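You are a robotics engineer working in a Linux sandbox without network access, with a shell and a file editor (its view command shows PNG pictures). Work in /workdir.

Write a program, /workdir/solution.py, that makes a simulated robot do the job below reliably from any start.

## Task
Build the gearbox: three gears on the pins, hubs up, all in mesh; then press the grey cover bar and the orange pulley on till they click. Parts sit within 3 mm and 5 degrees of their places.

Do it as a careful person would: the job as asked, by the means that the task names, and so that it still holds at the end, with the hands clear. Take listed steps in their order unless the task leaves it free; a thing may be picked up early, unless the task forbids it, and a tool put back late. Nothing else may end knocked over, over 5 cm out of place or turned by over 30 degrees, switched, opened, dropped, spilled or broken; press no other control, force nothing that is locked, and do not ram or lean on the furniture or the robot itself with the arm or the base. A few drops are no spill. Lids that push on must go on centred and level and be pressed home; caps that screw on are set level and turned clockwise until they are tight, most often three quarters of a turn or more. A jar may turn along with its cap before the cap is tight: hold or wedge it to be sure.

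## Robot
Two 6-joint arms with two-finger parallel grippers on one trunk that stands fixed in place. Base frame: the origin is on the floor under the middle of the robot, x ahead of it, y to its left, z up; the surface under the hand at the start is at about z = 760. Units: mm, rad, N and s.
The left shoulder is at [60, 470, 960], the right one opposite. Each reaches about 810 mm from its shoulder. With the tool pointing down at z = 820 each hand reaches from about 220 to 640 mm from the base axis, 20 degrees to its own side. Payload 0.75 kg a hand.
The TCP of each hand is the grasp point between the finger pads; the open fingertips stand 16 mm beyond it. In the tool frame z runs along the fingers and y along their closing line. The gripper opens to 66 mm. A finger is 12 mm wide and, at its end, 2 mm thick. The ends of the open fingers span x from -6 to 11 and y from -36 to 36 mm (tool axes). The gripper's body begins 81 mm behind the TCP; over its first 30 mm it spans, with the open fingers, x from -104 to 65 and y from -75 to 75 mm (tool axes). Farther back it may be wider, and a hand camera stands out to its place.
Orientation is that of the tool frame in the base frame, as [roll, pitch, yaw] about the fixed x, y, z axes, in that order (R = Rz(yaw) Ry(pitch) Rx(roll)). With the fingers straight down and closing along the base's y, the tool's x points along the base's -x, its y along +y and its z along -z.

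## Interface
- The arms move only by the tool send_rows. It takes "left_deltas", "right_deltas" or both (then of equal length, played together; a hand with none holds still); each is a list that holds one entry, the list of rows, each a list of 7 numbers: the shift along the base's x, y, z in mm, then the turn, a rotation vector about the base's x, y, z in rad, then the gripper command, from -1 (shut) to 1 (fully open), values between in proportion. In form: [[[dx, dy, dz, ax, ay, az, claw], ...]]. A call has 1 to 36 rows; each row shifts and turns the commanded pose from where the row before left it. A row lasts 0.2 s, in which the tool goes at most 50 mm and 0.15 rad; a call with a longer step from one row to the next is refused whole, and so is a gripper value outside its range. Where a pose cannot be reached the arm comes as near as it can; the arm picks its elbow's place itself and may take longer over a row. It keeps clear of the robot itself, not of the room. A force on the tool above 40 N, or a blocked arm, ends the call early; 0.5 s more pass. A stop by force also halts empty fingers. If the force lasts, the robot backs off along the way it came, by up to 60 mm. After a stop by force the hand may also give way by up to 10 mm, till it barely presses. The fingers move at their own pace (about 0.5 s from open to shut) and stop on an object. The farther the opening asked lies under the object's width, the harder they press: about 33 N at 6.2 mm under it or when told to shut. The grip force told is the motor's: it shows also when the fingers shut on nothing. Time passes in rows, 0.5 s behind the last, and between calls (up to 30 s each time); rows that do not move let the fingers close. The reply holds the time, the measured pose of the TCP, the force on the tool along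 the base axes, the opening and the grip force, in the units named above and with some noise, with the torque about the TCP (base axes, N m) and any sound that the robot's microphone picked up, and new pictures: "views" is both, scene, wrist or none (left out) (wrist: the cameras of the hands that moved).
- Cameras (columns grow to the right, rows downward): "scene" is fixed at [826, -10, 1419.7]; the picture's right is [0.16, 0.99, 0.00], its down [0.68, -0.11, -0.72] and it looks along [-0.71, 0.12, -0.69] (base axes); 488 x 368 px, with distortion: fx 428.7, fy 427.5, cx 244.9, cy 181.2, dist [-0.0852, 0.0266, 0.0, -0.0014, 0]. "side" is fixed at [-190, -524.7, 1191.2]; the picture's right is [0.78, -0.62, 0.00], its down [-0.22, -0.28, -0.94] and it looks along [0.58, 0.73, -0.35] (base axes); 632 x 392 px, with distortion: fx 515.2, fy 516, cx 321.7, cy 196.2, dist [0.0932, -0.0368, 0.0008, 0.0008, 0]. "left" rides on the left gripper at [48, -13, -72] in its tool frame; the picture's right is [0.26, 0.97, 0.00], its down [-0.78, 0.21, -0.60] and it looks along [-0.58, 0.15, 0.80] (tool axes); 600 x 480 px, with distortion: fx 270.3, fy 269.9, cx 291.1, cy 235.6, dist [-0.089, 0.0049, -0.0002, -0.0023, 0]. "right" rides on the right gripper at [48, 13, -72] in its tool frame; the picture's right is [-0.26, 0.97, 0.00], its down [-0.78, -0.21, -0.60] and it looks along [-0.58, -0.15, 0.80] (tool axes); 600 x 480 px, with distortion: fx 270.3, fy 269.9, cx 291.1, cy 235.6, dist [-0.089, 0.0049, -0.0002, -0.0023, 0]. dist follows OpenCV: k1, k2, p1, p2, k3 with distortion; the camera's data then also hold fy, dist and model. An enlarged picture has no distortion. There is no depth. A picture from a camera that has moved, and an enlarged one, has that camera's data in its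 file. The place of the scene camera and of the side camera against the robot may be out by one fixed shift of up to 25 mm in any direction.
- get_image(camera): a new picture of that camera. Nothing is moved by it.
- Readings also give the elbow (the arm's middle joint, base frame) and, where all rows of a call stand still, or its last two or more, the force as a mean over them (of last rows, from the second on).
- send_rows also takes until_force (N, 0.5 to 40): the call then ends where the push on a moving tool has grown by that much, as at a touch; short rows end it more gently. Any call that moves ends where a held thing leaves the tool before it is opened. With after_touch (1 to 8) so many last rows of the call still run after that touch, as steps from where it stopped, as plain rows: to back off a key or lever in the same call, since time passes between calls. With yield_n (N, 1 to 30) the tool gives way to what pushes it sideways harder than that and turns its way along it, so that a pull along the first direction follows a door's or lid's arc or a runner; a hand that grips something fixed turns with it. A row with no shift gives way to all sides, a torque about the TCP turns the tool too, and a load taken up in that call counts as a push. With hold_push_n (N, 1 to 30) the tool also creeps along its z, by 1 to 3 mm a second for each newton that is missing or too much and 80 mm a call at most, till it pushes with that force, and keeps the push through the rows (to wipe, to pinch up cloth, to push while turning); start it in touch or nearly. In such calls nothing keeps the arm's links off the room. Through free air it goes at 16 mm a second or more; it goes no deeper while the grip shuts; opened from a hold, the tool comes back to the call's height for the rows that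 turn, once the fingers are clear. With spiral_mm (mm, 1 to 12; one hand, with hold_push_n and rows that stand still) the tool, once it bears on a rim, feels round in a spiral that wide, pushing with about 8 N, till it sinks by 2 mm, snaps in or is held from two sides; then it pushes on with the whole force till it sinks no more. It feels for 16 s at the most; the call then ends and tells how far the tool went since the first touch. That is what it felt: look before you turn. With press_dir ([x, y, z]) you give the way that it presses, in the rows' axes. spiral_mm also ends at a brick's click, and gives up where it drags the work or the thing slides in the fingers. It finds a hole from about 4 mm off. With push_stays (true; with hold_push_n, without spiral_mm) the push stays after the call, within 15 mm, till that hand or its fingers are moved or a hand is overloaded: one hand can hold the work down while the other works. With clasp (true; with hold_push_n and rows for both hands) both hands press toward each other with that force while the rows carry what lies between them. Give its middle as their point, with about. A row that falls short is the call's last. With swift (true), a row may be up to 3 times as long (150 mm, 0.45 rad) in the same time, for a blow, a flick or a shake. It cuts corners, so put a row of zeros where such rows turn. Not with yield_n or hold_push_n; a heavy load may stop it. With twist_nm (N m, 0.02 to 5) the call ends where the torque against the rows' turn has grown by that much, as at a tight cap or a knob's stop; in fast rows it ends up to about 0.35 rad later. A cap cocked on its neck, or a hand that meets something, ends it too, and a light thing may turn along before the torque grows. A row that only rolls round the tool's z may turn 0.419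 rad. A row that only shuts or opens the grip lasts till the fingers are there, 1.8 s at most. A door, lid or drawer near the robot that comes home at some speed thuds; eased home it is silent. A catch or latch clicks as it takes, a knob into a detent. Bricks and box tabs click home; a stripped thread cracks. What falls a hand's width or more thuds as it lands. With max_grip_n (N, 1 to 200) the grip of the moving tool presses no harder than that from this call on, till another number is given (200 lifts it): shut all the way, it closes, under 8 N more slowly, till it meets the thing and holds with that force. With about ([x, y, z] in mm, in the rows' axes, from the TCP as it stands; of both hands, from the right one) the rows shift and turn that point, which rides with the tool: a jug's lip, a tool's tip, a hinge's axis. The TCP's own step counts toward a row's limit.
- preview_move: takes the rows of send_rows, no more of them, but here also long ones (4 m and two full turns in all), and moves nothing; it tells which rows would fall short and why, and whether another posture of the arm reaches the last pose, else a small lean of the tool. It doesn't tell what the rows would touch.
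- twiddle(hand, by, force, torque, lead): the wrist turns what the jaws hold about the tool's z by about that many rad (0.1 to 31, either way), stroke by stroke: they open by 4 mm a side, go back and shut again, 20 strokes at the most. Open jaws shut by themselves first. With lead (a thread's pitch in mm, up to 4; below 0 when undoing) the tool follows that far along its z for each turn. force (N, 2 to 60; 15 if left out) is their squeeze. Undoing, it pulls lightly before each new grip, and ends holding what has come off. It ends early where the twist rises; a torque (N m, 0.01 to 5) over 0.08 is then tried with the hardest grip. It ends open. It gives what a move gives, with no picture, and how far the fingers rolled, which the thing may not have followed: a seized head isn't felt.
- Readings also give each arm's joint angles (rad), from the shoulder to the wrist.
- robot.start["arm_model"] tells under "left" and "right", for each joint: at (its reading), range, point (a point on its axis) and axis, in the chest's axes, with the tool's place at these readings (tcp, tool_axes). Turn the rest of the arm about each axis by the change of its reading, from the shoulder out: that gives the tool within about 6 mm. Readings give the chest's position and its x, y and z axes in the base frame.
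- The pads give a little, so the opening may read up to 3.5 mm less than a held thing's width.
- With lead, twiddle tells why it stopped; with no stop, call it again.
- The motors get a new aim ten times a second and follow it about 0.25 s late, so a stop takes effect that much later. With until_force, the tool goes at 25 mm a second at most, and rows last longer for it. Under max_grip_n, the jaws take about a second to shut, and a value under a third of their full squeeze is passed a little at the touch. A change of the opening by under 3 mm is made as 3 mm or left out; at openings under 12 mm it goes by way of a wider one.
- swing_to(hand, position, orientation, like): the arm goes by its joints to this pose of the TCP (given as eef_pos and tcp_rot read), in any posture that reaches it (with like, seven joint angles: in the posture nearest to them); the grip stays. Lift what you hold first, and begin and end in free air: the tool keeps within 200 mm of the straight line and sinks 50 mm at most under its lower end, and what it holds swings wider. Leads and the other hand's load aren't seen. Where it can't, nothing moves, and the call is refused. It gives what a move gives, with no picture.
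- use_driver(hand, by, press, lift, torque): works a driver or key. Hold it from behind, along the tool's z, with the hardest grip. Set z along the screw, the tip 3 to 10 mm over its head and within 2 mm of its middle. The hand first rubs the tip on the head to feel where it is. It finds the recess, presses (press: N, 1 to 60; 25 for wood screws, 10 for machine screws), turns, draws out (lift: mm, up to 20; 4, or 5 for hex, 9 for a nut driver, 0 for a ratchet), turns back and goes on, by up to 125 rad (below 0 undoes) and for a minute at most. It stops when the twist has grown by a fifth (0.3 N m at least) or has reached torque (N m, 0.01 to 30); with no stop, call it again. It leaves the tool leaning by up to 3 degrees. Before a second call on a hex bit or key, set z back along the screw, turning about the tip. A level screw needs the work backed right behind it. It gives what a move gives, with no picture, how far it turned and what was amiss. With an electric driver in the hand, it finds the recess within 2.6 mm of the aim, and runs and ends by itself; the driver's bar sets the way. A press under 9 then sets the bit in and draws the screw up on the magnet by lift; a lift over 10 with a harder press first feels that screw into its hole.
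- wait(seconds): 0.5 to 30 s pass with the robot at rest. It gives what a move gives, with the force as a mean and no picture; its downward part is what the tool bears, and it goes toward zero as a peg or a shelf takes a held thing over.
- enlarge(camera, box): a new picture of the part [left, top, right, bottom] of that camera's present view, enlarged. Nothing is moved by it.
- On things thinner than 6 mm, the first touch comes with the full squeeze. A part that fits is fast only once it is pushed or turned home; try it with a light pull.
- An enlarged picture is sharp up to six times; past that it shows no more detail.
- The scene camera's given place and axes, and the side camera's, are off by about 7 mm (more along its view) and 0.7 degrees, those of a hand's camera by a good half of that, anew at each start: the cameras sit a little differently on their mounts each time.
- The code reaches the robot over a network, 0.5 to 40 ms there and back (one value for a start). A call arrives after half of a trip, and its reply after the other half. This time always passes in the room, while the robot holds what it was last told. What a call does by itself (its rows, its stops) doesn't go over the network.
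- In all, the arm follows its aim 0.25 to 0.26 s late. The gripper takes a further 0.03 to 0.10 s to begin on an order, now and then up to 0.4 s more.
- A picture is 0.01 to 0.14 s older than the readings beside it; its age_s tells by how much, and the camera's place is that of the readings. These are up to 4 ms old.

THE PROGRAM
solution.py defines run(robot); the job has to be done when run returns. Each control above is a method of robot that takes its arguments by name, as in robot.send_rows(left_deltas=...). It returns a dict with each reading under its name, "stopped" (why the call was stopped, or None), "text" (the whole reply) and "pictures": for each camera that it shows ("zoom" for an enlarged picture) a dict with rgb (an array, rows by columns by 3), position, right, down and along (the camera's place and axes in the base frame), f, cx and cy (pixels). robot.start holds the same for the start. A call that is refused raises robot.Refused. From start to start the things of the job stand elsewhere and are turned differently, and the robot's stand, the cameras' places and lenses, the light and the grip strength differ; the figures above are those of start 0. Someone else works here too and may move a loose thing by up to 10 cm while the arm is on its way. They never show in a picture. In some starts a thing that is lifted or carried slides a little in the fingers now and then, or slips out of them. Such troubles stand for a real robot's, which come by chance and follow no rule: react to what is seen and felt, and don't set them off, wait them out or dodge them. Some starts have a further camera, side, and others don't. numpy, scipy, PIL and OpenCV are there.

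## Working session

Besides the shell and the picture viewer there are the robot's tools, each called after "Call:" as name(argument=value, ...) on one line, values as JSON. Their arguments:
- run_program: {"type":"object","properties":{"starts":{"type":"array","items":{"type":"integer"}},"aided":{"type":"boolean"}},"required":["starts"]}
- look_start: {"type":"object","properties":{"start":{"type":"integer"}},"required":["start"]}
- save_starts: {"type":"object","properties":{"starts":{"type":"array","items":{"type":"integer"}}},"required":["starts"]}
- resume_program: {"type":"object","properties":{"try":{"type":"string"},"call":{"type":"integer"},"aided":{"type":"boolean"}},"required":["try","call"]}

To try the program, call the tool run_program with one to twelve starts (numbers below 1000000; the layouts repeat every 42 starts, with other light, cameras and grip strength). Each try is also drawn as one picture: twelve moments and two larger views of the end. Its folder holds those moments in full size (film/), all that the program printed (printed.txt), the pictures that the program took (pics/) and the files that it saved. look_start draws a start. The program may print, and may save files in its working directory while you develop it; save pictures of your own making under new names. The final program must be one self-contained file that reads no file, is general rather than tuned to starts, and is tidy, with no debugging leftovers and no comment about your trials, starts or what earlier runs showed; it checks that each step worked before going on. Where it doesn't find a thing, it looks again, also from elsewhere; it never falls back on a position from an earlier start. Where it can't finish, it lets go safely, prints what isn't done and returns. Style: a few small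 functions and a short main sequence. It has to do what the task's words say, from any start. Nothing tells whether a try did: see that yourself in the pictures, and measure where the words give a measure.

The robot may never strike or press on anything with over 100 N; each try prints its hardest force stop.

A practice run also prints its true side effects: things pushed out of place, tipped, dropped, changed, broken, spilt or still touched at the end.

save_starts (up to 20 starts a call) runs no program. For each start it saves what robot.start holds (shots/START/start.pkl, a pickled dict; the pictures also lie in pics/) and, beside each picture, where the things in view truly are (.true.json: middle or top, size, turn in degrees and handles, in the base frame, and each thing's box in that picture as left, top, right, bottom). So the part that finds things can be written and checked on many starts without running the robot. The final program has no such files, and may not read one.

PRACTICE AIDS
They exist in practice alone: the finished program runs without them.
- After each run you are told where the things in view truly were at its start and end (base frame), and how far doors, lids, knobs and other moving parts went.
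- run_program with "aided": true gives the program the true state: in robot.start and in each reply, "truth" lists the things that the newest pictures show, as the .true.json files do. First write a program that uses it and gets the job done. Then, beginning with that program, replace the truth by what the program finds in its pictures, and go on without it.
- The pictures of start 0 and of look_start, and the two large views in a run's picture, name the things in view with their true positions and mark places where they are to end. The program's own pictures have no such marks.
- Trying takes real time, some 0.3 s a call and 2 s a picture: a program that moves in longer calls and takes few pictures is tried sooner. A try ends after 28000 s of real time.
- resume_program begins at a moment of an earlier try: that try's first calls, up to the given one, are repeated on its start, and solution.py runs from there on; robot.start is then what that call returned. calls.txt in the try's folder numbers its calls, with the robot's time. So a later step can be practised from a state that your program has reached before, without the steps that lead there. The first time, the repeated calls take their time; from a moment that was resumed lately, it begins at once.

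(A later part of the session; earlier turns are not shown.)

```bash
cd /workdir; cat src/a_geo.py src/b_shapes.py src/c_vision.py
```

```text
"""Builds the gearbox: three gears on their pins, then the cover bar and the pulley pressed on.

Every pose is a 4x4 matrix in mm. A part's frame lies in the middle of its underside; a hand's
frame lies between its fingertips. Poses are measured by fitting edge models to the pictures.
"""
import copy
import itertools
from collections import namedtuple
from contextlib import suppress
from functools import lru_cache

import cv2
import numpy as np
from numpy.linalg import inv, norm
from scipy.spatial import ConvexHull
from scipy.spatial.transform import Rotation
from scipy.stats import siegelslopes

TABLE = 760.0
UP = np.array([0.0, 0.0, 1.0])


class Trouble(Exception):
    """A step did not work out."""


# ---------------------------------------------------------------- geometry

def unit(v):
    return v / (norm(v, axis=-1, keepdims=True) + 1e-12)


def pose(shift=(0, 0, 0), turn=(0, 0, 0)):
    """The pose with this position and this rotation vector."""
    T = np.eye(4)
    T[:3, :3] = cv2.Rodrigues(np.array(turn, float))[0]
    T[:3, 3] = shift
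    return T


def flat(x=0.0, y=0.0, z=0.0, yaw=0.0):
    return pose((x, y, z), (0, 0, yaw))


def about(point, turn):
    return pose(point, turn) @ pose(-np.asarray(point))


def apply(T, points):
    return np.asarray(points, float) @ T[:3, :3].T + T[:3, 3]


def turn_of(T):
    return Rotation.from_matrix(T[:3, :3]).as_rotvec()


def yaw_of(T):
    return np.arctan2(T[1, 0], T[0, 0])


def on_bench(T):
    return flat(*T[:2, 3], TABLE, yaw_of(T))


def upright(T):
    return flat(*T[:3, 3], yaw_of(T))


def tilt_of(T):
    return np.arccos(np.clip(T[2, 2], -1, 1))


def resting(T):
    """A roughly measured pose, set flat on the bench unless the thing clearly lies on something else."""
    return T if T[2, 3] > TABLE + 22 or tilt_of(T) > 0.06 else on_bench(T)


def wrap(angle, period=2 * np.pi):
    return (angle + period / 2) % period - period / 2


class Solid:
    """A convex body, given by its corners."""

    def __init__(self, corners):
        self.corners = np.array(corners, float)
        self.planes = np.unique(ConvexHull(self.corners).equations.round(6), axis=0)

    def distance(self, points):
        return (points @ self.planes[:, :3].T + self.planes[:, 3]).max(-1)

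    def hides(self, eye, points, margin):
        a = self.planes[:, :3] @ eye + self.planes[:, 3] - margin
        b = points @ self.planes[:, :3].T + self.planes[:, 3] - margin
        t = a / (a - b + 1e-12)
        enter = np.where(a > 0, np.where(b > 0, 2, t), 0).max(-1)
        return enter < np.where((a <= 0) & (b > 0), t, 1).min(-1)


def cylinder(x, r, z0, z1):
    a = np.arange(20) * np.pi / 10
    return Solid([(x + r * np.cos(t), r * np.sin(t), z) for t in a for z in (z0, z1)])


def block(xs, ys, zs):
    return Solid(list(itertools.product(xs, ys, zs)))


def hidden(eye, points, bodies, margin):
    """Which points lie behind one of the bodies, each a pair of a pose and its solids."""
    out = np.zeros(points.shape[:-1], bool)
    for T, solids in bodies:
        local_eye, local = apply(inv(T), eye), apply(inv(T), points)
        for solid in solids:
            out |= solid.hides(local_eye, local, margin)
    return out


# ---------------------------------------------------------------- edge models
# An edge point is a row of: place, direction, outward normal, and the cue, which is the way
# that the colour inside differs from the colour outside (zero where any difference will do).

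ANY, LIGHT, DARK = np.zeros(3), np.ones(3) / 3, -np.ones(3) / 3
BRASS = np.array([0.6, 0.3, -0.9])


def edge_rows(points, directions, normals, cue):
    return np.hstack(np.broadcast_arrays(points, directions, normals, cue))


def ring(x, z, r, cue, y=0.0):
    a = np.linspace(0, 2 * np.pi, max(14, int(6 * r)), endpoint=False)
    normals = np.c_[np.cos(a), np.sin(a), 0 * a]
    return edge_rows([x, y, z] + r * normals, np.cross(UP, normals), normals, cue)


def line(start, end, normal, cue, gap=1.5):
    start, end = np.array(start, float), np.array(end, float)
    n = max(2, int(norm(end - start) / gap))
    points = start + (np.arange(n)[:, None] + 0.5) / n * (end - start)
    return edge_rows(points, unit(end - start), np.array(normal, float), cue)


def flanks(eye, start, end, r, cue, facing=(), gap=1.5):
    """The outline of a rod as seen from the eye; of a rounded edge, the side that is open."""
    axis = unit(np.subtract(end, start))
    sight = eye - start - axis * ((eye - start) @ axis)
    near = min(r / norm(sight), 1)
    rows = [np.zeros((0, 12))]
    for side in (1, -1):
        n = unit(sight) * near + side * np.cross(axis, unit(sight)) * np.sqrt(1 - near ** 2)
        if all(n @ np.array(f) > -0.15 for f in facing):
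            rows.append(line(start + r * n, end + r * n, n, cue, gap))
    return np.vstack(rows)


def tooth_outline(count):
    """Corners of a toothed wheel of module 1, as complex numbers."""
    root, tip = count / 2 - 1.1 + 0.9j, count / 2 + 1 + 0.41j
    tooth = np.array([np.conj(root), np.conj(tip), tip, root])
    return (tooth * np.exp(2j * np.pi * np.arange(count) / count)[:, None]).ravel()


def teeth(count, z, cue):
    corners = tooth_outline(count)
    sides = np.roll(corners, -1) - corners
    side = np.repeat(np.arange(len(corners)), np.tile([2, 1, 2, 1], count))
    p = corners[side] + sides[side] * np.tile([0.3, 0.7, 0.5, 0.3, 0.7, 0.5], count)
    directions = unit(np.c_[sides.real, sides.imag, 0 * sides.real])[side]
    return edge_rows(np.c_[p.real, p.imag, z + 0 * p.real], directions, np.cross(directions, UP), cue)


def within_teeth(count, points):
    p = points[..., 0] + 1j * points[..., 1]
    p = abs(p) * np.exp(1j * wrap(np.angle(p), 2 * np.pi / count)) - (count / 2 - 1.1)
    return (p.real < 0) | ((p.real < 2.1) & (abs(p.imag) < 0.9 - 0.233 * p.real))


class Shape:
    """What is known of a thing: `tint` is how its colour stands out from the bench, `face` the
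    height of its broad top, `seat` its place on the base, `entry` the height over that place at
    which it meets the tips of the pins. It is held by the width `grip`, above the height `ledge`."""
    teeth = ledge = 0
    round = True

    def __init__(self, name, tint, face, solids, seat=None, entry=None, grip=None):
        self.name, self.tint, self.face, self.solids = name, np.array(tint), face, solids
        self.seat, self.entry, self.grip = seat, entry, grip
        self.corners = np.vstack([solid.corners for solid in solids])
        self.radius = norm(self.corners[:, :2], axis=1).max()
        self.height = self.corners[:, 2].max()
        spread = np.outer(np.abs(self.corners[:, :2]).max(0) + 12, np.linspace(-1, 1, 5))
        self.marks = np.array(list(itertools.product(*spread, [face])))

    def outline(self, eye):
        return self.fixed_outline(eye)

    def fixed_outline(self, eye):
        """The edge points that help to place the base once the thing is on it."""
        return np.zeros((0, 12))

    def edges(self, eye):
        """The edge points that the thing itself does not hide from the eye."""
        rows = self.outline(eye)
        return rows[~hidden(eye, rows[:, :3], [(np.eye(4), self.solids)], -0.1)]


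class Gear(Shape):
    ledge = 5

    def __init__(self, name, tint, count, x, z, shaft=False):
        hub = [cylinder(0, 6, 5, 20), cylinder(0, 4.45, 20, 32)] if shaft else [cylinder(0, 8, 5, 16)]
        super().__init__(name, tint, 5, [cylinder(0, count / 2, 0, 5)] + hub, flat(x, 0, z), 64 - z, 12 if shaft else 13)
        self.teeth, self.shaft, self.shaded = count, shaft, count == 36
        self.rims = np.vstack([teeth(count, height, self.tint) for height in (0, 5)])

    def outline(self, eye):
        beside = self.rims[:, :3] + 0.25 * self.rims[:, 6:9]
        sight = (eye - beside) / (eye - beside)[:, 2:]
        passing = beside + sight * (np.linspace(0, 5, 11)[:, None, None] - beside[:, 2:])
        rim = self.rims[~within_teeth(self.teeth, passing).any(0) | (self.rims[:, 2] > 0) & self.shaded]
        top = ring(0, 33, 3.5, ANY) if self.shaft else ring(0, 16, 2.25, DARK)
        return np.vstack([rim, top, self.fixed_outline(eye)])

    def fixed_outline(self, eye):
        if not self.shaft:
            return np.zeros((0, 12))
        return np.vstack([flanks(eye, (0, 0, 6), (0, 0, 20), 6, ANY), flanks(eye, (0, 0, 22), (0, 0, 31), 4.45, ANY)])


class Pulley(Shape):
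    def outline(self, eye):
        return np.vstack([ring(0, 12, 17, ANY), ring(0, 12, 4.74, ANY), ring(0, 0, 17, ANY)])


class Bar(Shape):
    round = False
    holes = ((-71, 3.03), (-28, 2.16), (1, 2.16), (34, 6.4), (72, 3.03))

    def fixed_outline(self, eye):
        rows = [ring(x, 8, r, ANY) for x, r in self.holes]
        for s in (1, -1):
            rows += [line((-80, 12 * s, 8), (80, 12 * s, 8), (0, s, 0), ANY, 3),
                     line((80 * s, -12, 8), (80 * s, 12, 8), (s, 0, 0), ANY)]
            if s * eye[1] > 0.5 * eye[2]:
                rows += [line((-80, 12 * s, 0), (80, 12 * s, 0), (0, 0, -1), ANY, 4)]
                rows += [line((x, 12 * s, 0), (x, 12 * s, 8), (x / 80, 0, 0), ANY, 1) for x in (-80, 80)]
        return np.vstack(rows)


class StandingBar(Shape):
    """The bar as it may come to rest after a fall, on one of its long edges."""
    round, ledge = False, 14

    def outline(self, eye):
        side = np.sign(eye[1])
        rows = BAR.outline(np.array([eye[0], eye[2] - 12, 4 + abs(eye[1])]))
        rows[:, :3] += (0, 12, -4)
        rows[:, :9] = (rows[:, :9].reshape(-1, 3, 3)[..., [0, 2, 1]] * (1, side, 1)).reshape(-1, 9)
        return rows if abs(eye[1]) > 0.2 * eye[2] else rows[(rows[:, 2] > 23) | (abs(rows[:, 0]) > 79)]


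class Base(Shape):
    """The base with the parts that are on it so far."""
    round = False
    pins = ((-28, 32), (1, 39), (34, 46))
    posts = (-71, 72)
    tips = [(x, 0, 64) for x, _ in pins] + [(x, 0, 68) for x in posts]

    def __init__(self, parts=()):
        solids = [block((-82, 82), (-34, 34), (0, 29)), cylinder(-52, 7, 30, 37.5)]
        for x, collar in self.pins:
            solids += [cylinder(x, 2, collar, 62), cylinder(x, 4.85, 30, collar - 0.4)]
        for x in self.posts:
            solids += [cylinder(x, 5, 30, 56), cylinder(x, 2.95, 56, 67)]
        solids += [Solid(apply(part.seat, solid.corners)) for part in parts for solid in part.solids]
        super().__init__('base', DARK * 1.5, 30, solids)
        self.parts = tuple(parts)
        self.marks = np.vstack([self.marks] + [apply(part.seat, part.marks) for part in parts[-1:]])

    def outline(self, eye):
        rows = []
        for x, collar in self.pins:
            foot, top = ring(x, 30, 4.85, BRASS), ring(x, collar - 0.4, 4.85, BRASS)
            towards = (foot[:, 6:9] * (eye - foot[:, :3])).sum(1) > 0
            rows += [foot[towards], top[~towards], ring(x, 64, 1.2, LIGHT),
                     flanks(eye, (x, 0, collar + 1), (x, 0, 60), 2, ANY),
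                     flanks(eye, (x, 0, 30.3), (x, 0, collar - 0.7), 4.85, BRASS)]
        for x in self.posts:
            rows += [flanks(eye, (x, 0, 31), (x, 0, 54.5), 5, ANY), flanks(eye, (x, 0, 58), (x, 0, 65), 2.95, ANY)]
        for s in (1, -1):
            rows += [flanks(eye, (-80, 32 * s, 27), (80, 32 * s, 27), 3, DARK, [(0, s, 0), UP], 3.5),
                     flanks(eye, (80 * s, -32, 27), (80 * s, 32, 27), 3, DARK, [(s, 0, 0), UP], 3)]
            for t in (1, -1):
                rows += [ring(75 * s, 30.45, 2.2, LIGHT, 28 * t),
                         flanks(eye, (80 * s, 32 * t, 6), (80 * s, 32 * t, 27), 3, DARK, [(s, 0, 0), (0, t, 0)], 2)]
        for part in self.parts:
            shift = part.seat[:3, 3]
            rows.append(part.fixed_outline(eye - shift) + np.r_[shift, np.zeros(9)])
        return np.vstack(rows)


WHITE = Gear('white gear', (-0.6, 0, 1.6), 36, -28, 32)
RED = Gear('red gear', (0.8, -0.8, 0), 44, 1, 39)
BLUE = Gear('blue gear', (-0.7, 0, 0.7), 52, 34, 46, shaft=True)
BAR = Bar('cover bar', (-1.5, 0, 1.7), 8, [block((-80, 80), (-12, 12), (0, 8))], flat(0, 0, 57.5), 11.5, 24)
STANDING_BAR = StandingBar('cover bar', BAR.tint, 24, [block((-80, 80), (-4, 4), (0, 24))], grip=40)
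PULLEY = Pulley('pulley', (0.5, 0.3, -0.8), 12, [cylinder(0, 17, 0, 12)], flat(34, 0, 66), 13, 34)
PARTS = (WHITE, RED, BLUE, BAR, PULLEY)
GRIPPER = block((-107, 62), (-75, 75), (-200, -97))
STAND = (np.eye(4), [block((-250, 190), (-700, 700), (780, 837))])


def fingers(width):
    """The two fingers as solids in the hand's frame."""
    half = width / 2
    return [Solid([(x, s * (half + y), -t) for t in (0, 62)
                   for x in (-5 - 0.4 * t, 5 + 0.22 * t) for y in (0, 1.6 + 0.45 * t)]) for s in (1, -1)]


def finger_edges(eye, width):
    rows = []
    for s in (1, -1):
        y = s * width / 2
        rows.append(line((5, y + 1.6 * s, 0), (10, y + 12.35 * s, -25), (0, s, 0), DARK))
        if s * (y - eye[1]) > 6:
            rows += [line((-5, y, 0), (-14.25, y + 2.5 * s, -25), (-0.3, -s, 0), DARK),
                     line((-4.9, y, 0), (4.9, y, 0), (0, -s, 0), DARK, 1)]
    return np.vstack(rows)


# ---------------------------------------------------------------- vision

SURE, LIKELY = 0.64, 0.52  # shares of a model's edges that agree with the picture


class View:
    """One picture without distortion, its camera's pose and the bodies that stand in the way."""

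    def __init__(self, picture):
        self.f = np.array([picture['f'], picture.get('fy', picture['f'])])
        self.c = np.array([picture['cx'], picture['cy']])
        rgb = np.ascontiguousarray(picture['rgb'])
        if 'dist' in picture:
            K = np.array([[self.f[0], 0, self.c[0]], [0, self.f[1], self.c[1]], [0, 0, 1]])
            rgb = cv2.undistort(rgb, K, np.array(picture['dist'], float))
        self.image = cv2.GaussianBlur(rgb.astype(np.float32), (0, 0), 0.7)
        self.size = np.array(rgb.shape[1::-1])
        axes = Rotation.from_matrix(np.array([picture[k] for k in ('right', 'down', 'along')]).T)
        self.pose = pose(picture['position'], axes.as_rotvec())
        self.blockers = []

    @property
    def eye(self):
        return self.pose[:3, 3]

    def pixels(self, points):
        local = apply(inv(self.pose), points)
        return local[..., :2] / np.maximum(local[..., 2:], 1) * self.f + self.c

    def colours(self, pixels):
        grid = pixels.reshape(len(pixels), -1, 2).clip(-9, 9999).astype(np.float32)
        found = cv2.remap(self.image, grid, None, cv2.INTER_LINEAR, borderMode=cv2.BORDER_REPLICATE)
        return found.reshape(pixels.shape[:-1] + (3,))

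    def shows(self, points):
        pixels = self.pixels(points)
        inside = ((pixels > 3) & (pixels < self.size - 4)).all(-1)
        return inside & ~hidden(self.eye, points, self.blockers, 0.8)

    def grain(self, point):
        """The size of a pixel at this point, in mm."""
        return max(apply(inv(self.pose), point)[2], 20) / self.f[0]


def variant(view, shape, T, yaw, depth, tilt):
    """T turned, moved along the line of sight by a fraction of its distance, and tilted."""
    centre = apply(T, (0, 0, shape.face))
    sight = centre - view.eye
    return pose(sight * depth) @ about(centre, unit(np.cross(sight, T[:3, 2])) * tilt) @ T @ flat(yaw=yaw)


def scan(view, shape, T, span, step, options, outlines, count):
    """Slides the shape's outline in each of its variants over the plane of its top face, within
    span of T, and returns the best matches as pairs of the shifted T and the variant's options."""
    plane = T @ flat(z=shape.face)
    eye = apply(inv(plane), view.eye)
    half = int((1.2 * shape.radius + (0.5 if shape.teeth and step < 1 else 25)) / step)
    reach = (np.broadcast_to(span, 2) / step).astype(int)
    x, y = np.meshgrid(*[np.arange(-r - half, r + half + 1) * step for r in reach])
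    points = apply(plane, np.dstack([x, y, 0 * x]))
    colours = cv2.GaussianBlur(view.colours(view.pixels(points)), (0, 0), 1.0)
    slope = np.array(np.gradient(colours @ shape.tint)) / (colours.mean(2) + 30)
    slope *= cv2.erode(view.shows(points).astype(np.uint8), np.ones((3, 3))) / (norm(slope, axis=0) + 0.03)
    inflow = -(np.gradient(slope[0], axis=0) + np.gradient(slope[1], axis=1)).astype(np.float32)
    best, which = -np.ones(2 * reach[::-1] + 1), np.zeros(2 * reach[::-1] + 1, int)
    for i, option in enumerate(options):
        guess = variant(view, shape, T, *option)
        mask = np.zeros((2 * half + 1, 2 * half + 1), np.uint8)
        for corners in outlines:
            ray = apply(inv(plane) @ guess, corners) - eye
            polygon = (((eye - ray * eye[2] / ray[:, 2:])[:, :2] / step + half) * 16).astype(np.int32)
            convex = np.ptp(corners[:, 2]) > 0
            cv2.fillPoly(mask, [cv2.convexHull(polygon) if convex else polygon], 255, cv2.LINE_8, 4)
        mask = cv2.GaussianBlur(mask.astype(np.float32) / 255, (0, 0), 0.6)
        score = cv2.matchTemplate(inflow, mask, cv2.TM_CCORR) / (norm(np.gradient(mask), axis=0).sum() + 1)
        which[score > best] = i
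        best = np.maximum(best, score)
    found = []
    for _ in range(count):
        row, col = np.unravel_index(best.argmax(), best.shape)
        shift = plane[:3, :2] @ ((col, row) - reach) * step
        found.append((pose(shift) @ T, options[which[row, col]]))
        gap = 8 if step > 1 else 3
        best[max(row - gap, 0):row + gap + 1, max(col - gap, 0):col + gap + 1] = -1
    return found


def spot(camera, shape, T, span, swing=np.pi / 2, plausible=lambda guess: True):
    """Yields likely poses of a shape that lies in T's plane, within span and swing of it, the best first."""
    yaws = [0] if shape.round else np.arange(-swing, swing, 0.07)
    options = list(itertools.product(yaws, (-0.06, 0, 0.06), [0]))
    outlines = [solid.corners for solid in shape.solids]
    found = scan(camera.view(), shape, T, span, 2.0 if shape.round else 3.0, options, outlines, 40)
    yield from itertools.islice(filter(plausible, (G @ flat(yaw=option[0]) for G, option in found)), 5)


def match(view, T, edges, reach):
    """For each edge point, the plane through the eye that holds the nearest like edge, and a weight."""
    points = apply(T, edges[:, :3])
    uv = view.pixels(points)
    along = unit(view.pixels(points + 0.1 * edges[:, 3:6] @ T[:3, :3].T) - uv)
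    out = along[:, ::-1] * (1, -1)
    out *= np.sign(((view.pixels(points + 0.1 * edges[:, 6:9] @ T[:3, :3].T) - uv) * out).sum(1))[:, None]
    k = int(reach / view.grain(points.mean(0))) + 2
    steps = np.arange(-k - 2.0, k + 3)
    strip = uv[:, None, None] + steps[:, None, None] * out[:, None, None] + np.c_[[-1, 0, 1]] * along[:, None, None]
    profile = view.colours(strip).mean(2)
    change = (profile[:, :-2] - profile[:, 2:]) / (profile.mean((1, 2), keepdims=True) + 60)
    cue = edges[:, None, 9:]
    answer = np.where(cue.any(2), (change * cue).sum(2), norm(change, axis=2) / 1.7)
    i = (answer[:, 1:-1] * (1 - 0.5 * (steps[2:-2] / k) ** 2)).argmax(1)
    before, peak, after = (answer[np.arange(len(i)), i + d] for d in range(3))
    offset = i - k + np.clip(0.5 * (before - after) / np.minimum(before - 2 * peak + after, -1e-6), -0.5, 0.5)
    seen = (uv + offset[:, None] * out - view.c) / view.f
    planes = unit(np.c_[out, -(out * seen).sum(1)]) @ view.pose[:3, :3].T
    return planes, np.clip((peak - 0.015) / 0.05, 0, 1) * (peak >= np.maximum(before, after))


def fit(view, edges_of, T, reaches, stiffness):
    """Draws the pose T onto the picture's edges, against a stiffness of its turn about each axis.
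    Returns it with the share of the edges that agree."""
    first, quality, hold = T, 0.0, np.r_[stiffness, [0.01] * 3]
    for k, reach in enumerate(reaches):
        if k % 3 == 0:
            edges = edges_of(apply(inv(T), view.eye))
            edges = edges[view.shows(apply(T, edges[:, :3]))]
        if len(edges) < 30:
            return T, 0.0
        planes, weight = match(view, T, edges, reach)
        grain = view.grain(T[:3, 3])
        for _ in range(4):
            points = apply(T, edges[:, :3])
            centre = points.mean(0)
            miss = (planes * (points - view.eye)).sum(1)
            w = weight / (1 + (miss / max(reach / 4, grain / 2)) ** 2)
            J = np.c_[np.cross(points - centre, planes) / 50, planes]
            drift = np.r_[50 * turn_of(T @ inv(first)), 0, 0, 0]
            d = -np.linalg.solve(J.T @ (J * w[:, None]) + np.diag(hold), J.T @ (w * miss) + hold * drift)
            T = pose(d[3:]) @ about(centre, d[:3] / 50) @ T
        quality = ((np.abs(miss) < 0.12 + 0.7 * grain) & (weight > 0.3)).sum() / (len(edges) + 5)
    strayed = norm(turn_of(T @ inv(first))) > 0.3 or norm(T[:3, 3] - first[:3, 3]) > 0.25 * norm(first[:3, 3] - view.eye)
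    return (first, 0.0) if strayed else (T, quality)


def best(results, enough=1.0):
    """The best of these pairs of a pose and its quality, or the first that is good enough."""
    found = None, -1.0
    for result in results:
        found = max(found, result, key=lambda pair: pair[1])
        if found[1] > enough:
            break
    return found


def track(view, shape, T, slack, steadiness=0.02):
    """Refines a pose that is known to within slack (mm); steadiness is the trust in its tilt."""
    reaches = [r for r in (8, 6, 4, 3, 2, 1.5, 1) if r <= slack] + [0.7, 0.5, 0.3]
    return fit(view, shape.edges, T, reaches, (steadiness, steadiness, 0.02))


def hunt(view, shape, T, span, steadiness=0.02):
    """Refines the pose of a long thing that may be out by span (mm) across the line of sight."""
    shifts = itertools.product(np.arange(-span, span + 1, 7), repeat=2)
    rough = best(track(view, shape, pose(view.pose[:3, :2] @ shift) @ T, 6, max(steadiness, 0.2)) for shift in shifts)
    return best([rough] + [track(view, shape, rough[0] @ flat(x), 3, steadiness) for x in (-5, 0, 5)])


def measure(view, shape, T):
    """Refines a rough pose, which may be off by some mm and, for a long thing, end for end or in its slope."""
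    if not shape.round:
        slopes = [T @ pose(turn=(0, slope, 0)) for slope in ((0, 0.22, -0.22) if shape is BAR else [0])]
        return best((best(hunt(view, shape, variant(view, shape, S, yaw, depth, 0), 7) for yaw in (0, np.pi))
                     for S in slopes for depth in (0, 0.06, -0.06)), SURE)
    yaws, step, outline = [0], 0.6, shape.corners
    if shape.teeth:
        corners = tooth_outline(shape.teeth)
        yaws, step = np.arange(4) * np.pi / 2 / shape.teeth, 0.35
        outline = np.c_[corners.real, corners.imag, shape.face + 0 * corners.real]
    options = list(itertools.product(yaws, np.arange(-0.09, 0.1, 0.03), (-0.06, 0, 0.06)))
    return best(track(view, shape, variant(view, shape, G, *option), 1 if shape.teeth else 1.5)
                for G, option in scan(view, shape, T, 7, step, options, [outline], 3))


def find(camera, shape, *guesses):
    """Looks closely at these lists of guesses in turn; returns the shape's pose or None."""
    T, quality = best((measure(camera.zoom(apply(guess, shape.corners), 14), shape, guess)
                       for guess in itertools.chain(*guesses)), SURE)
    return T if quality > LIKELY else None


def follow(view, shape, T, steadiness=0.02):
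    """The pose of a thing that was at T a moment ago."""
    found = track(view, shape, T, 1.5, steadiness)
    if found[1] < 0.68:
        found = best([found, measure(view, shape, T) if shape.round else hunt(view, shape, T, 14, steadiness)])
    if found[1] < 0.45:
        raise Trouble(f'the {shape.name} is not where it was')
    return found[0]


class BenchMap:
    """Where a view shows the bare bench, and how its near edge runs."""

    def __init__(self, view):
        y, x = np.meshgrid(np.arange(-450.0, 450, 3), np.arange(120.0, 650, 3))
        points = np.dstack([x, y, TABLE + 0 * x])
        colours = cv2.GaussianBlur(view.colours(view.pixels(points)), (0, 0), 1.0)
        light = colours.mean(2)
        hue = colours / (light[..., None] + 1)
        middle = (abs(x - 400) < 90) & (abs(y) < 250)
        bare = view.shows(points) & (light > 0.5 * np.median(light[middle]))
        bare &= norm(hue - np.median(hue[middle], axis=0), axis=2) < 0.2
        bare = cv2.morphologyEx(bare.astype(np.uint8), cv2.MORPH_OPEN, np.ones((9, 9)))
        _, patches = cv2.connectedComponents(bare)
        bare &= patches == np.bincount(patches[bare > 0], minlength=1).argmax()
        self.slope, self.edge = siegelslopes(x[bare.argmax(0), 0][50:250], y[0, 50:250])
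        self.gaps = 3 * cv2.distanceTransform(bare, cv2.DIST_L2, 5)

    def inside(self, T):
        """How far a pose lies behind the near edge."""
        return T[0, 3] - self.edge - self.slope * T[1, 3]

    def room(self, points):
        """How far these points are from anything that is not bare bench."""
        cells = ((points[:, :2] - (120, -450)) / 3).clip(0, np.array(self.gaps.shape) - 1).astype(int)
        return self.gaps[cells[:, 0], cells[:, 1]].min()
```

```bash
cd /workdir; cat src/d_arm.py src/e_plan.py
```

```text
# ---------------------------------------------------------------- arms

def aim(position, yaw, lean):
    """The hand's pose with its camera behind it as it faces yaw, the fingertips leaning ahead."""
    return pose(position, (0, 0, yaw)) @ pose(turn=(0, np.pi - lean, 0))


def heading(T):
    return np.arctan2(-T[0, 1] - T[1, 0], T[1, 1] - T[0, 0])


def raised(T, height):
    return flat(z=height) @ T


def difference(A, B):
    """The shift and the turn that take A to B."""
    return np.r_[B[:3, 3] - A[:3, 3], turn_of(B @ inv(A))]


def nudged(T, change):
    return pose(change[:3]) @ about(T[:3, 3], change[3:]) @ T


def between(A, B, count):
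    """So many even steps from A, the last of which is B."""
    return [nudged(A, difference(A, B) * k / count) for k in range(1, count + 1)]


class Camera:
    """A camera that stands fixed, `shift` away from where it is said to be."""

    def __init__(self, robot, name):
        self.robot, self.name = robot, name
        self.first = robot.start['pictures'][name]
        self.lens = View(self.first)
        self.shift = np.zeros(3)

    def place(self):
        return pose(self.shift) @ self.lens.pose

    def develop(self, picture):
        view = View(picture)
        view.pose = pose(self.shift) @ view.pose
        return view

    def view(self):
        return self.develop(self.robot.get_image(camera=self.name)['pictures'][self.name])

    def zoom(self, points, margin):
        """An enlarged view of these points."""
        local = apply(inv(self.place()), points)
        xy = (local[:, :2] / np.maximum(local[:, 2:], 10)).clip(-1.3, 1.3)
        uv = xy * (1 + self.first.get('dist', [0])[0] * (xy ** 2).sum(1, keepdims=True)) * self.lens.f + self.lens.c
        pad = margin * self.lens.f[0] / max(local[:, 2].mean(), 50)
        low = np.clip(uv.min(0) - pad, 0, self.lens.size - 60)
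        high = np.clip(uv.max(0) + pad, low + 59, self.lens.size - 1)
        reply = self.robot.enlarge(camera=self.name, box=[int(v) for v in (*low, *high)])
        return self.develop(reply['pictures']['zoom'])


class Hand(Camera):
    """An arm with its gripper and camera.

    The readings are out by `skew` and `lift`, which the pictures reveal. The soft joints come to
    rest off their command by `slack`. `load` is the part that is held, at `held` in the hand's frame.
    """

    def __init__(self, robot, name):
        super().__init__(robot, name)
        self.shoulder = np.add(robot.start['chest position'], robot.start['arm_model'][name]['point'][1])
        self.side = np.sign(self.shoulder[1])
        self.tip = pose((3.5, 0, 16.5))
        self.skew, self.lift, self.slack = np.zeros(3), 0.0, np.zeros(6)
        self.load = self.held = None
        self.claw, self.clicks = 1.0, 0
        self.read(robot.start)
        self.command = self.tool
        self.mount = inv(self.tool) @ self.lens.pose

    def read(self, reply):
        turn = Rotation.from_euler('xyz', reply[self.name + '_tcp_rot']).as_rotvec()
        self.tool = pose(reply[self.name + '_eef_pos'], turn)
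        self.width = reply[self.name + '_width']
        self.force = np.array(reply[self.name + '_contact_force'])
        self.clicks += any(sound in (reply.get('heard') or '') for sound in ('snap', 'click'))
        return reply

    @property
    def pose(self):
        return nudged(self.tool @ self.tip, (0, 0, self.lift, *self.skew))

    @property
    def lean(self):
        return np.arcsin(flat(yaw=heading(self.pose))[:3, 0] @ self.pose[:3, 2])

    def place(self):
        return self.pose @ inv(self.tip) @ self.mount

    def bodies(self):
        return [(self.pose, fingers(self.width) + [GRIPPER])]

    def develop(self, picture):
        view = View(picture)
        self.tool = view.pose @ inv(self.mount)
        view.pose = self.place()
        view.blockers = self.blockers(self.pose)
        return view

    def blockers(self, T):
        return [(T, fingers(self.width))] + ([(T @ self.held, self.load.solids)] if self.load else [])

    def unseen(self, T, marks, bodies=()):
        """The share of these points that the camera would not show with the hand at T."""
        view = copy.copy(self.lens)
        view.pose, view.blockers = T @ inv(self.tip) @ self.mount, self.blockers(T) + list(bodies)
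        return 1 - view.shows(marks).mean()

    def calibrate(self, shape, T, known):
        """Corrects the readings so that a thing seen at T has its known turn and height; returns its new pose."""
        seen = inv(self.pose) @ T
        turn = np.cross(T[:3, 2], known[:3, 2]) + UP * (0 if shape.round else wrap(yaw_of(known) - yaw_of(T), np.pi))
        self.skew = turn_of(pose(turn=turn) @ pose(turn=self.skew))
        self.lift += (known - self.pose @ seen)[2, 3]
        return self.pose @ seen

    def locate(self, shape, T):
        """Finds a thing that should be near T and corrects the readings by it."""
        found = find(self, shape, [T], spot(self, shape, T, 50, 0.21))
        if found is None:
            raise Trouble(f'the {shape.name} is not where it was')
        return self.calibrate(shape, found, T)

    def bearing(self, point):
        return np.arctan2(*(point - self.shoulder)[1::-1])

    def command_for(self, goal):
        return nudged(goal, self.slack - (0, 0, self.lift, *self.skew)) @ inv(self.tip)

    def send(self, rows, **manner):
        for first in range(0, len(rows), 36):
            part = [[float(v) for v in (*row, self.claw)] for row in rows[first:first + 36]]
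            reply = self.read(self.robot.send_rows(**{self.name + '_deltas': [part]}, **manner))
            if reply['stopped'] or 'out of reach' in reply['text']:
                self.command = self.command_for(self.pose)
                break
        if self.load and self.width < self.load.grip - 6:
            part, self.load = self.load, None
            raise Trouble(f'the {part.name} is not in the hand')
        return reply

    def move(self, *goals, step=None):
        """Goes through these poses in straight lines, by at most step (mm) a row; gently with a load."""
        return self.steer([self.command_for(goal) for goal in goals], step or (8.0 if self.load else 30.0))

    def rise(self, height, step=8.0):
        """Goes straight up or down from the last command."""
        return self.steer([raised(self.command, height)], step)

    def steer(self, commands, step):
        rows = []
        for goal in commands:
            change = difference(self.command, goal)
            for left in range(int(max(norm(change[:3]) / step, norm(change[3:]) / min(step / 120, 0.12))) + 1, 0, -1):
                row = difference(self.command, goal) / left
                rows.append(np.r_[row[:3].round(1), np.radians(np.degrees(row[3:]).round(2))])
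                self.command = nudged(self.command, rows[-1])
        return self.send(rows)

    def open(self, width):
        self.claw = float(np.clip(width / 33 - 1, -1, 1))
        return self.send([np.zeros(6)] * 2)

    def push(self, force, **manner):
        self.send([np.zeros(6)] * 12, hold_push_n=force, press_dir=[0, 0, -1], **manner)

    def ease(self):
        """Takes off what is left of a push."""
        for _ in range(8):
            if self.force[2] < 6:
                break
            self.rise(0.6 * self.force[2], 4)
        self.command = self.command_for(self.pose)

    def learn(self, goal, gain=1.0):
        """Takes in how far the hand has come to rest from the goal that it was sent to."""
        self.slack += gain * difference(self.pose, goal)

    def land(self, goal, height=20.0):
        """Comes down on the goal with every joint turning slowly and the same way each time, so
        that the joints' friction leaves the same offset and a correction carries over."""
        over = raised(goal, height)
        ahead = flat(yaw=self.bearing(goal[:3, 3]))[:3, 0]
        aside = about(self.shoulder, 0.025 * UP) @ pose(-14 * ahead) @ over
        aside = about(apply(aside, (0, 0, -216)), -0.03 * (ahead + UP)) @ aside
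        return self.move(over, over, aside, aside, *between(aside, over, 10), *between(over, goal, 10))

    def settle(self, goal, look, heights, tolerance, clear=20.0):
        """Lands at these heights over the goal, which look() measures anew each time, until it is on it."""
        for height in heights:
            self.land(raised(goal, height), clear)
            self.learn(raised(goal, height), 1.0 if height else 0.75)
            goal = look()
            miss = (abs(inv(goal) @ self.pose)[:3, 3] / tolerance).max()
            log('settle', height, (inv(goal) @ self.pose)[:3, 3].round(1), self.force)
            if miss < 1:
                break
        if miss > 2:
            raise Trouble(f'the {self.name} hand does not settle')

    def travel(self, goal, height=TABLE + 115):
        """Goes up, across and down to the goal, rolling the way that the wrist can."""
        start = raised(self.pose, max(height - self.pose[2, 3], 0))
        end = raised(goal, max(height - goal[2, 3], 0))
        roll = [wrap(heading(T) - self.bearing(T[:3, 3])) for T in (start, end)]
        swing = roll[1] - roll[0] + self.bearing(end[:3, 3]) - self.bearing(start[:3, 3])
        path = between(start, about(end[:3, 3], -swing * UP) @ end, 6)
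        return self.move(start, start, *[about(T[:3, 3], swing * k / 6 * UP) @ T for k, T in enumerate(path, 1)], goal)

    def park(self, y=370):
        x, z, lean = (310, TABLE + 75, max(self.lean, 0)) if self.load else (260, 980, 0)
        goal = aim((x, y * self.side, z), -0.5 * self.side, lean)
        if norm(difference(self.pose, goal)[:3]) > 30:
            self.travel(goal)

    def effort(self, T, reach=582):
        """How awkward this pose is for the arm; infinite where it is out of reach."""
        wrist = apply(T, (0, 0, -216))
        span, bearing = norm(wrist - self.shoulder), self.bearing(wrist)
        if not 200 < span < reach:
            return np.inf
        slope = np.arcsin((wrist - self.shoulder)[2] / span) - np.arccos((span ** 2 + 300 ** 2 - 306 ** 2) / (600 * span))
        bend = np.arccos(flat(yaw=bearing)[:3, 0] @ T[:3, 2] * np.cos(slope) + T[2, 2] * np.sin(slope))
        roll = abs(wrap(heading(T) - self.bearing(T[:3, 3])))
        if not 0.35 < bend < 2.0 or roll > 2.5:
            return np.inf
        return max(span - 535, 0) / 20 + max(span - 565, 0) / 4 + 0.5 * roll + 2 * np.arccos(-T[2, 2].clip(-1, 1))

    def find_fingertips(self):
        """Measures where the camera sees the open fingers, against more backgrounds if need be."""
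        self.open(66)
        brightest = 0
        for y in (370, 290, 450, 210):
            self.park(y)
            view = self.view()
            view.image = brightest = np.maximum(brightest, view.image)
            view.blockers = []
            starts = [self.pose @ pose((x, 0, z)) for x, z in itertools.product((0, -5, 5), (0, -7, 7))]
            fits = [fit(view, lambda eye: finger_edges(eye, self.width), T, (8, 6, 4, 3, 2, 1, 1), [1e6] * 3) for T in starts]
            T, quality = best(fits)
            if quality > 0.85:
                break
        if quality < 0.6:
            raise Trouble(f'the {self.name} camera does not show the fingers')
        self.tip = self.tip @ pose((inv(self.pose) @ T)[:3, 3])
        log('fingers', y, round(quality, 2), self.tip[:3, 3].round(1))

    def grip(self, part, T):
        """Shuts on the part at T, which comes to the middle between the fingers."""
        self.load, self.held = part, inv(self.pose) @ T
        self.held[1, 3] = 0
        self.open(0)

    def let_go(self, by):
        part, self.load = self.load, None
        self.open(part.grip + by)
        self.rise(40)

    def set_down(self, goal):
        """Lays the load on the bench with the hand at the goal."""
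        self.travel(raised(goal, 60))
        self.land(raised(goal, 25))
        self.learn(raised(goal, 25))
        self.move(raised(goal, -6), step=2)
        log('down', show(self.pose @ self.held), self.force)
        self.ease()
        self.let_go(16)

    def see_load(self):
        """Measures anew where the held part sits between the fingers."""
        view = self.zoom(apply(self.pose @ self.held, self.load.corners), 5)
        view.blockers.pop()
        self.held = inv(self.pose) @ follow(view, self.load, self.pose @ self.held)

    def carrying(self, T, facing):
        """The hand's pose that has its load at T; a round load is turned so that the hand faces as asked."""
        goal = T @ inv(self.held)
        return about(T[:3, 3], UP * wrap(facing - heading(goal))) @ goal if self.load.round else goal

    def placing(self, T, bodies=None):
        """The least effort of having the load at T, and the way that the hand then faces."""
        goals = [self.carrying(T, self.bearing(T[:3, 3]) + turn) for turn in TURNS]
        return min((self.effort(goal, 595) + crowding(self.load, T, goal, bodies), heading(goal)) for goal in goals)


# ---------------------------------------------------------------- planning

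Grasp = namedtuple('Grasp', 'effort hand lean facing')
TURNS = np.array([0, 0.5, -0.5, 1, -1, 1.5, -1.5])
AWKWARD = 6.0
LEANS = (-0.2, -0.1, 0.0, 0.1, 0.2, 0.3, 0.4, 0.5)


def easiest(ways):
    """Of these ways, each a tuple that begins with its effort, the one with the least."""
    return min(ways, key=lambda way: way[0])


def grasp_pose(part, T, lean, facing):
    """The hand's pose on a part at T: round its hub or its sides, just above the surface below."""
    if not part.round:
        facing += wrap(yaw_of(T) - facing, np.pi)
    height = 1.5 + 5 * abs(np.sin(lean)) + part.ledge
    return pose(T[:3, 3], np.cross(UP, T[:3, 2])) @ aim(height * UP, facing, lean)


@lru_cache(None)
def hand_points(width):
    """Points on the fingers, the camera and the gripper's body, in the hand's frame."""
    rods = [np.linspace(low, high, 8) for f in fingers(width) for low, high in zip(f.corners[:4], f.corners[4:])]
    camera = itertools.product((30, 45, 62), range(-40, 41, 10), [-75])
    body = itertools.product(range(-107, 63, 13), range(-75, 76, 15), [-97])
    return np.vstack(rods + [list(camera), list(body)])


def clearance(points, bodies):
    return min((solid.distance(apply(inv(T), points)).min() for T, solids in bodies for solid in solids), default=np.inf)


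def crowding(part, T, goal, bodies):
    """The effort that the bodies add with the hand at the goal on a part at T; infinite where they would be hit.
    With None for them the part is on its seat, among the tips of the other pins and the posts."""
    if bodies is None:
        tips = apply(inv(part.seat), Base.tips)
        jaws = Solid(np.vstack([finger.corners for finger in fingers(part.grip + 8)]))
        return max(5 - clearance(apply(T, tips[abs(tips[:, 0]) > 9]), [(goal, [jaws])]), 0) / 3
    gap = clearance(apply(goal, hand_points(part.grip + 16)), bodies)
    return max(18 - gap, 0) / 4 if gap > 3 else np.inf


def grasps(hand, part, T, lean, bodies):
    """The ways in which a hand with this lean can be on a part at T, clear of the bodies."""
    if part.round:
        facings = hand.bearing(T[:3, 3]) + TURNS
    else:
        facings = yaw_of(T) + np.array([0, np.pi])
    found = []
    for facing in facings:
        goal = grasp_pose(part, T, lean, facing)
        effort = hand.effort(goal)
        if effort < np.inf:
            effort += crowding(part, T, goal, bodies)
        found.append(Grasp(effort, hand, lean, facing))
    return found


def best_carry(hands, part, start, end, bodies, seated):
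    """The easiest way for one hand to take a part from start to end: its effort and both grasps."""
    ways = []
    for hand, lean in itertools.product(hands, LEANS):
        lasts = grasps(hand, part, end, lean, None if seated else bodies)
        if min(grasp.effort for grasp in lasts) < np.inf:
            firsts = grasps(hand, part, start, lean, bodies)
            pairs = itertools.product(firsts, lasts) if part.round else zip(firsts, lasts)
            ways += [(first.effort + last.effort, first, last) for first, last in pairs]
    return easiest(ways + [(np.inf, None, None)])


def viewpoint(hand, shape, T, lean, facing):
    """Where the hand, with this lean and facing, has a near and full view of a thing at T."""
    ways = []
    for x, y, back in itertools.product((-15, 5, 25, 45), range(-120, 121, 30), range(90, 251, 20)):
        goal = aim(T[:3, 3] + UP * shape.face, facing, lean) @ pose((x, y, -back))
        if goal[2, 3] > TABLE + 115:
            cost = min(hand.effort(goal, 595), 20) + back / 50 + abs(y) / 100
            ways.append((cost + 14 * hand.unseen(goal, apply(T, shape.marks)), goal))
    return easiest(ways)[1]


def lookout_pose(hand, origin, bodies):
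    """Where the hand has a near view of both ends of the base from the side, well clear of the bodies."""
    target, points = apply(origin, (0, 0, 55)), hand_points(66)
    marks = apply(origin, list(itertools.product((-90, -60, 60, 90), (-30, 30), (25, 65, 105))))
    ways = []
    for turn, lean, x, back in itertools.product(np.arange(-5, 6) / 5, (0.4, 0.55, 0.7), (-10, 15), range(150, 331, 30)):
        goal = aim(target, hand.bearing(target) + turn, lean) @ pose((x, 0, -back))
        effort = hand.effort(goal)
        if effort < np.inf and clearance(apply(goal, points), bodies + [STAND]) > 45:
            askew = np.cos(heading(goal) - yaw_of(origin)) ** 2
            ways.append((effort + back / 40 + 3 * askew + 12 * hand.unseen(goal, marks, bodies), goal))
    if not ways:
        raise Trouble('the other hand cannot get a view of the base')
    return easiest(ways)[1]
```

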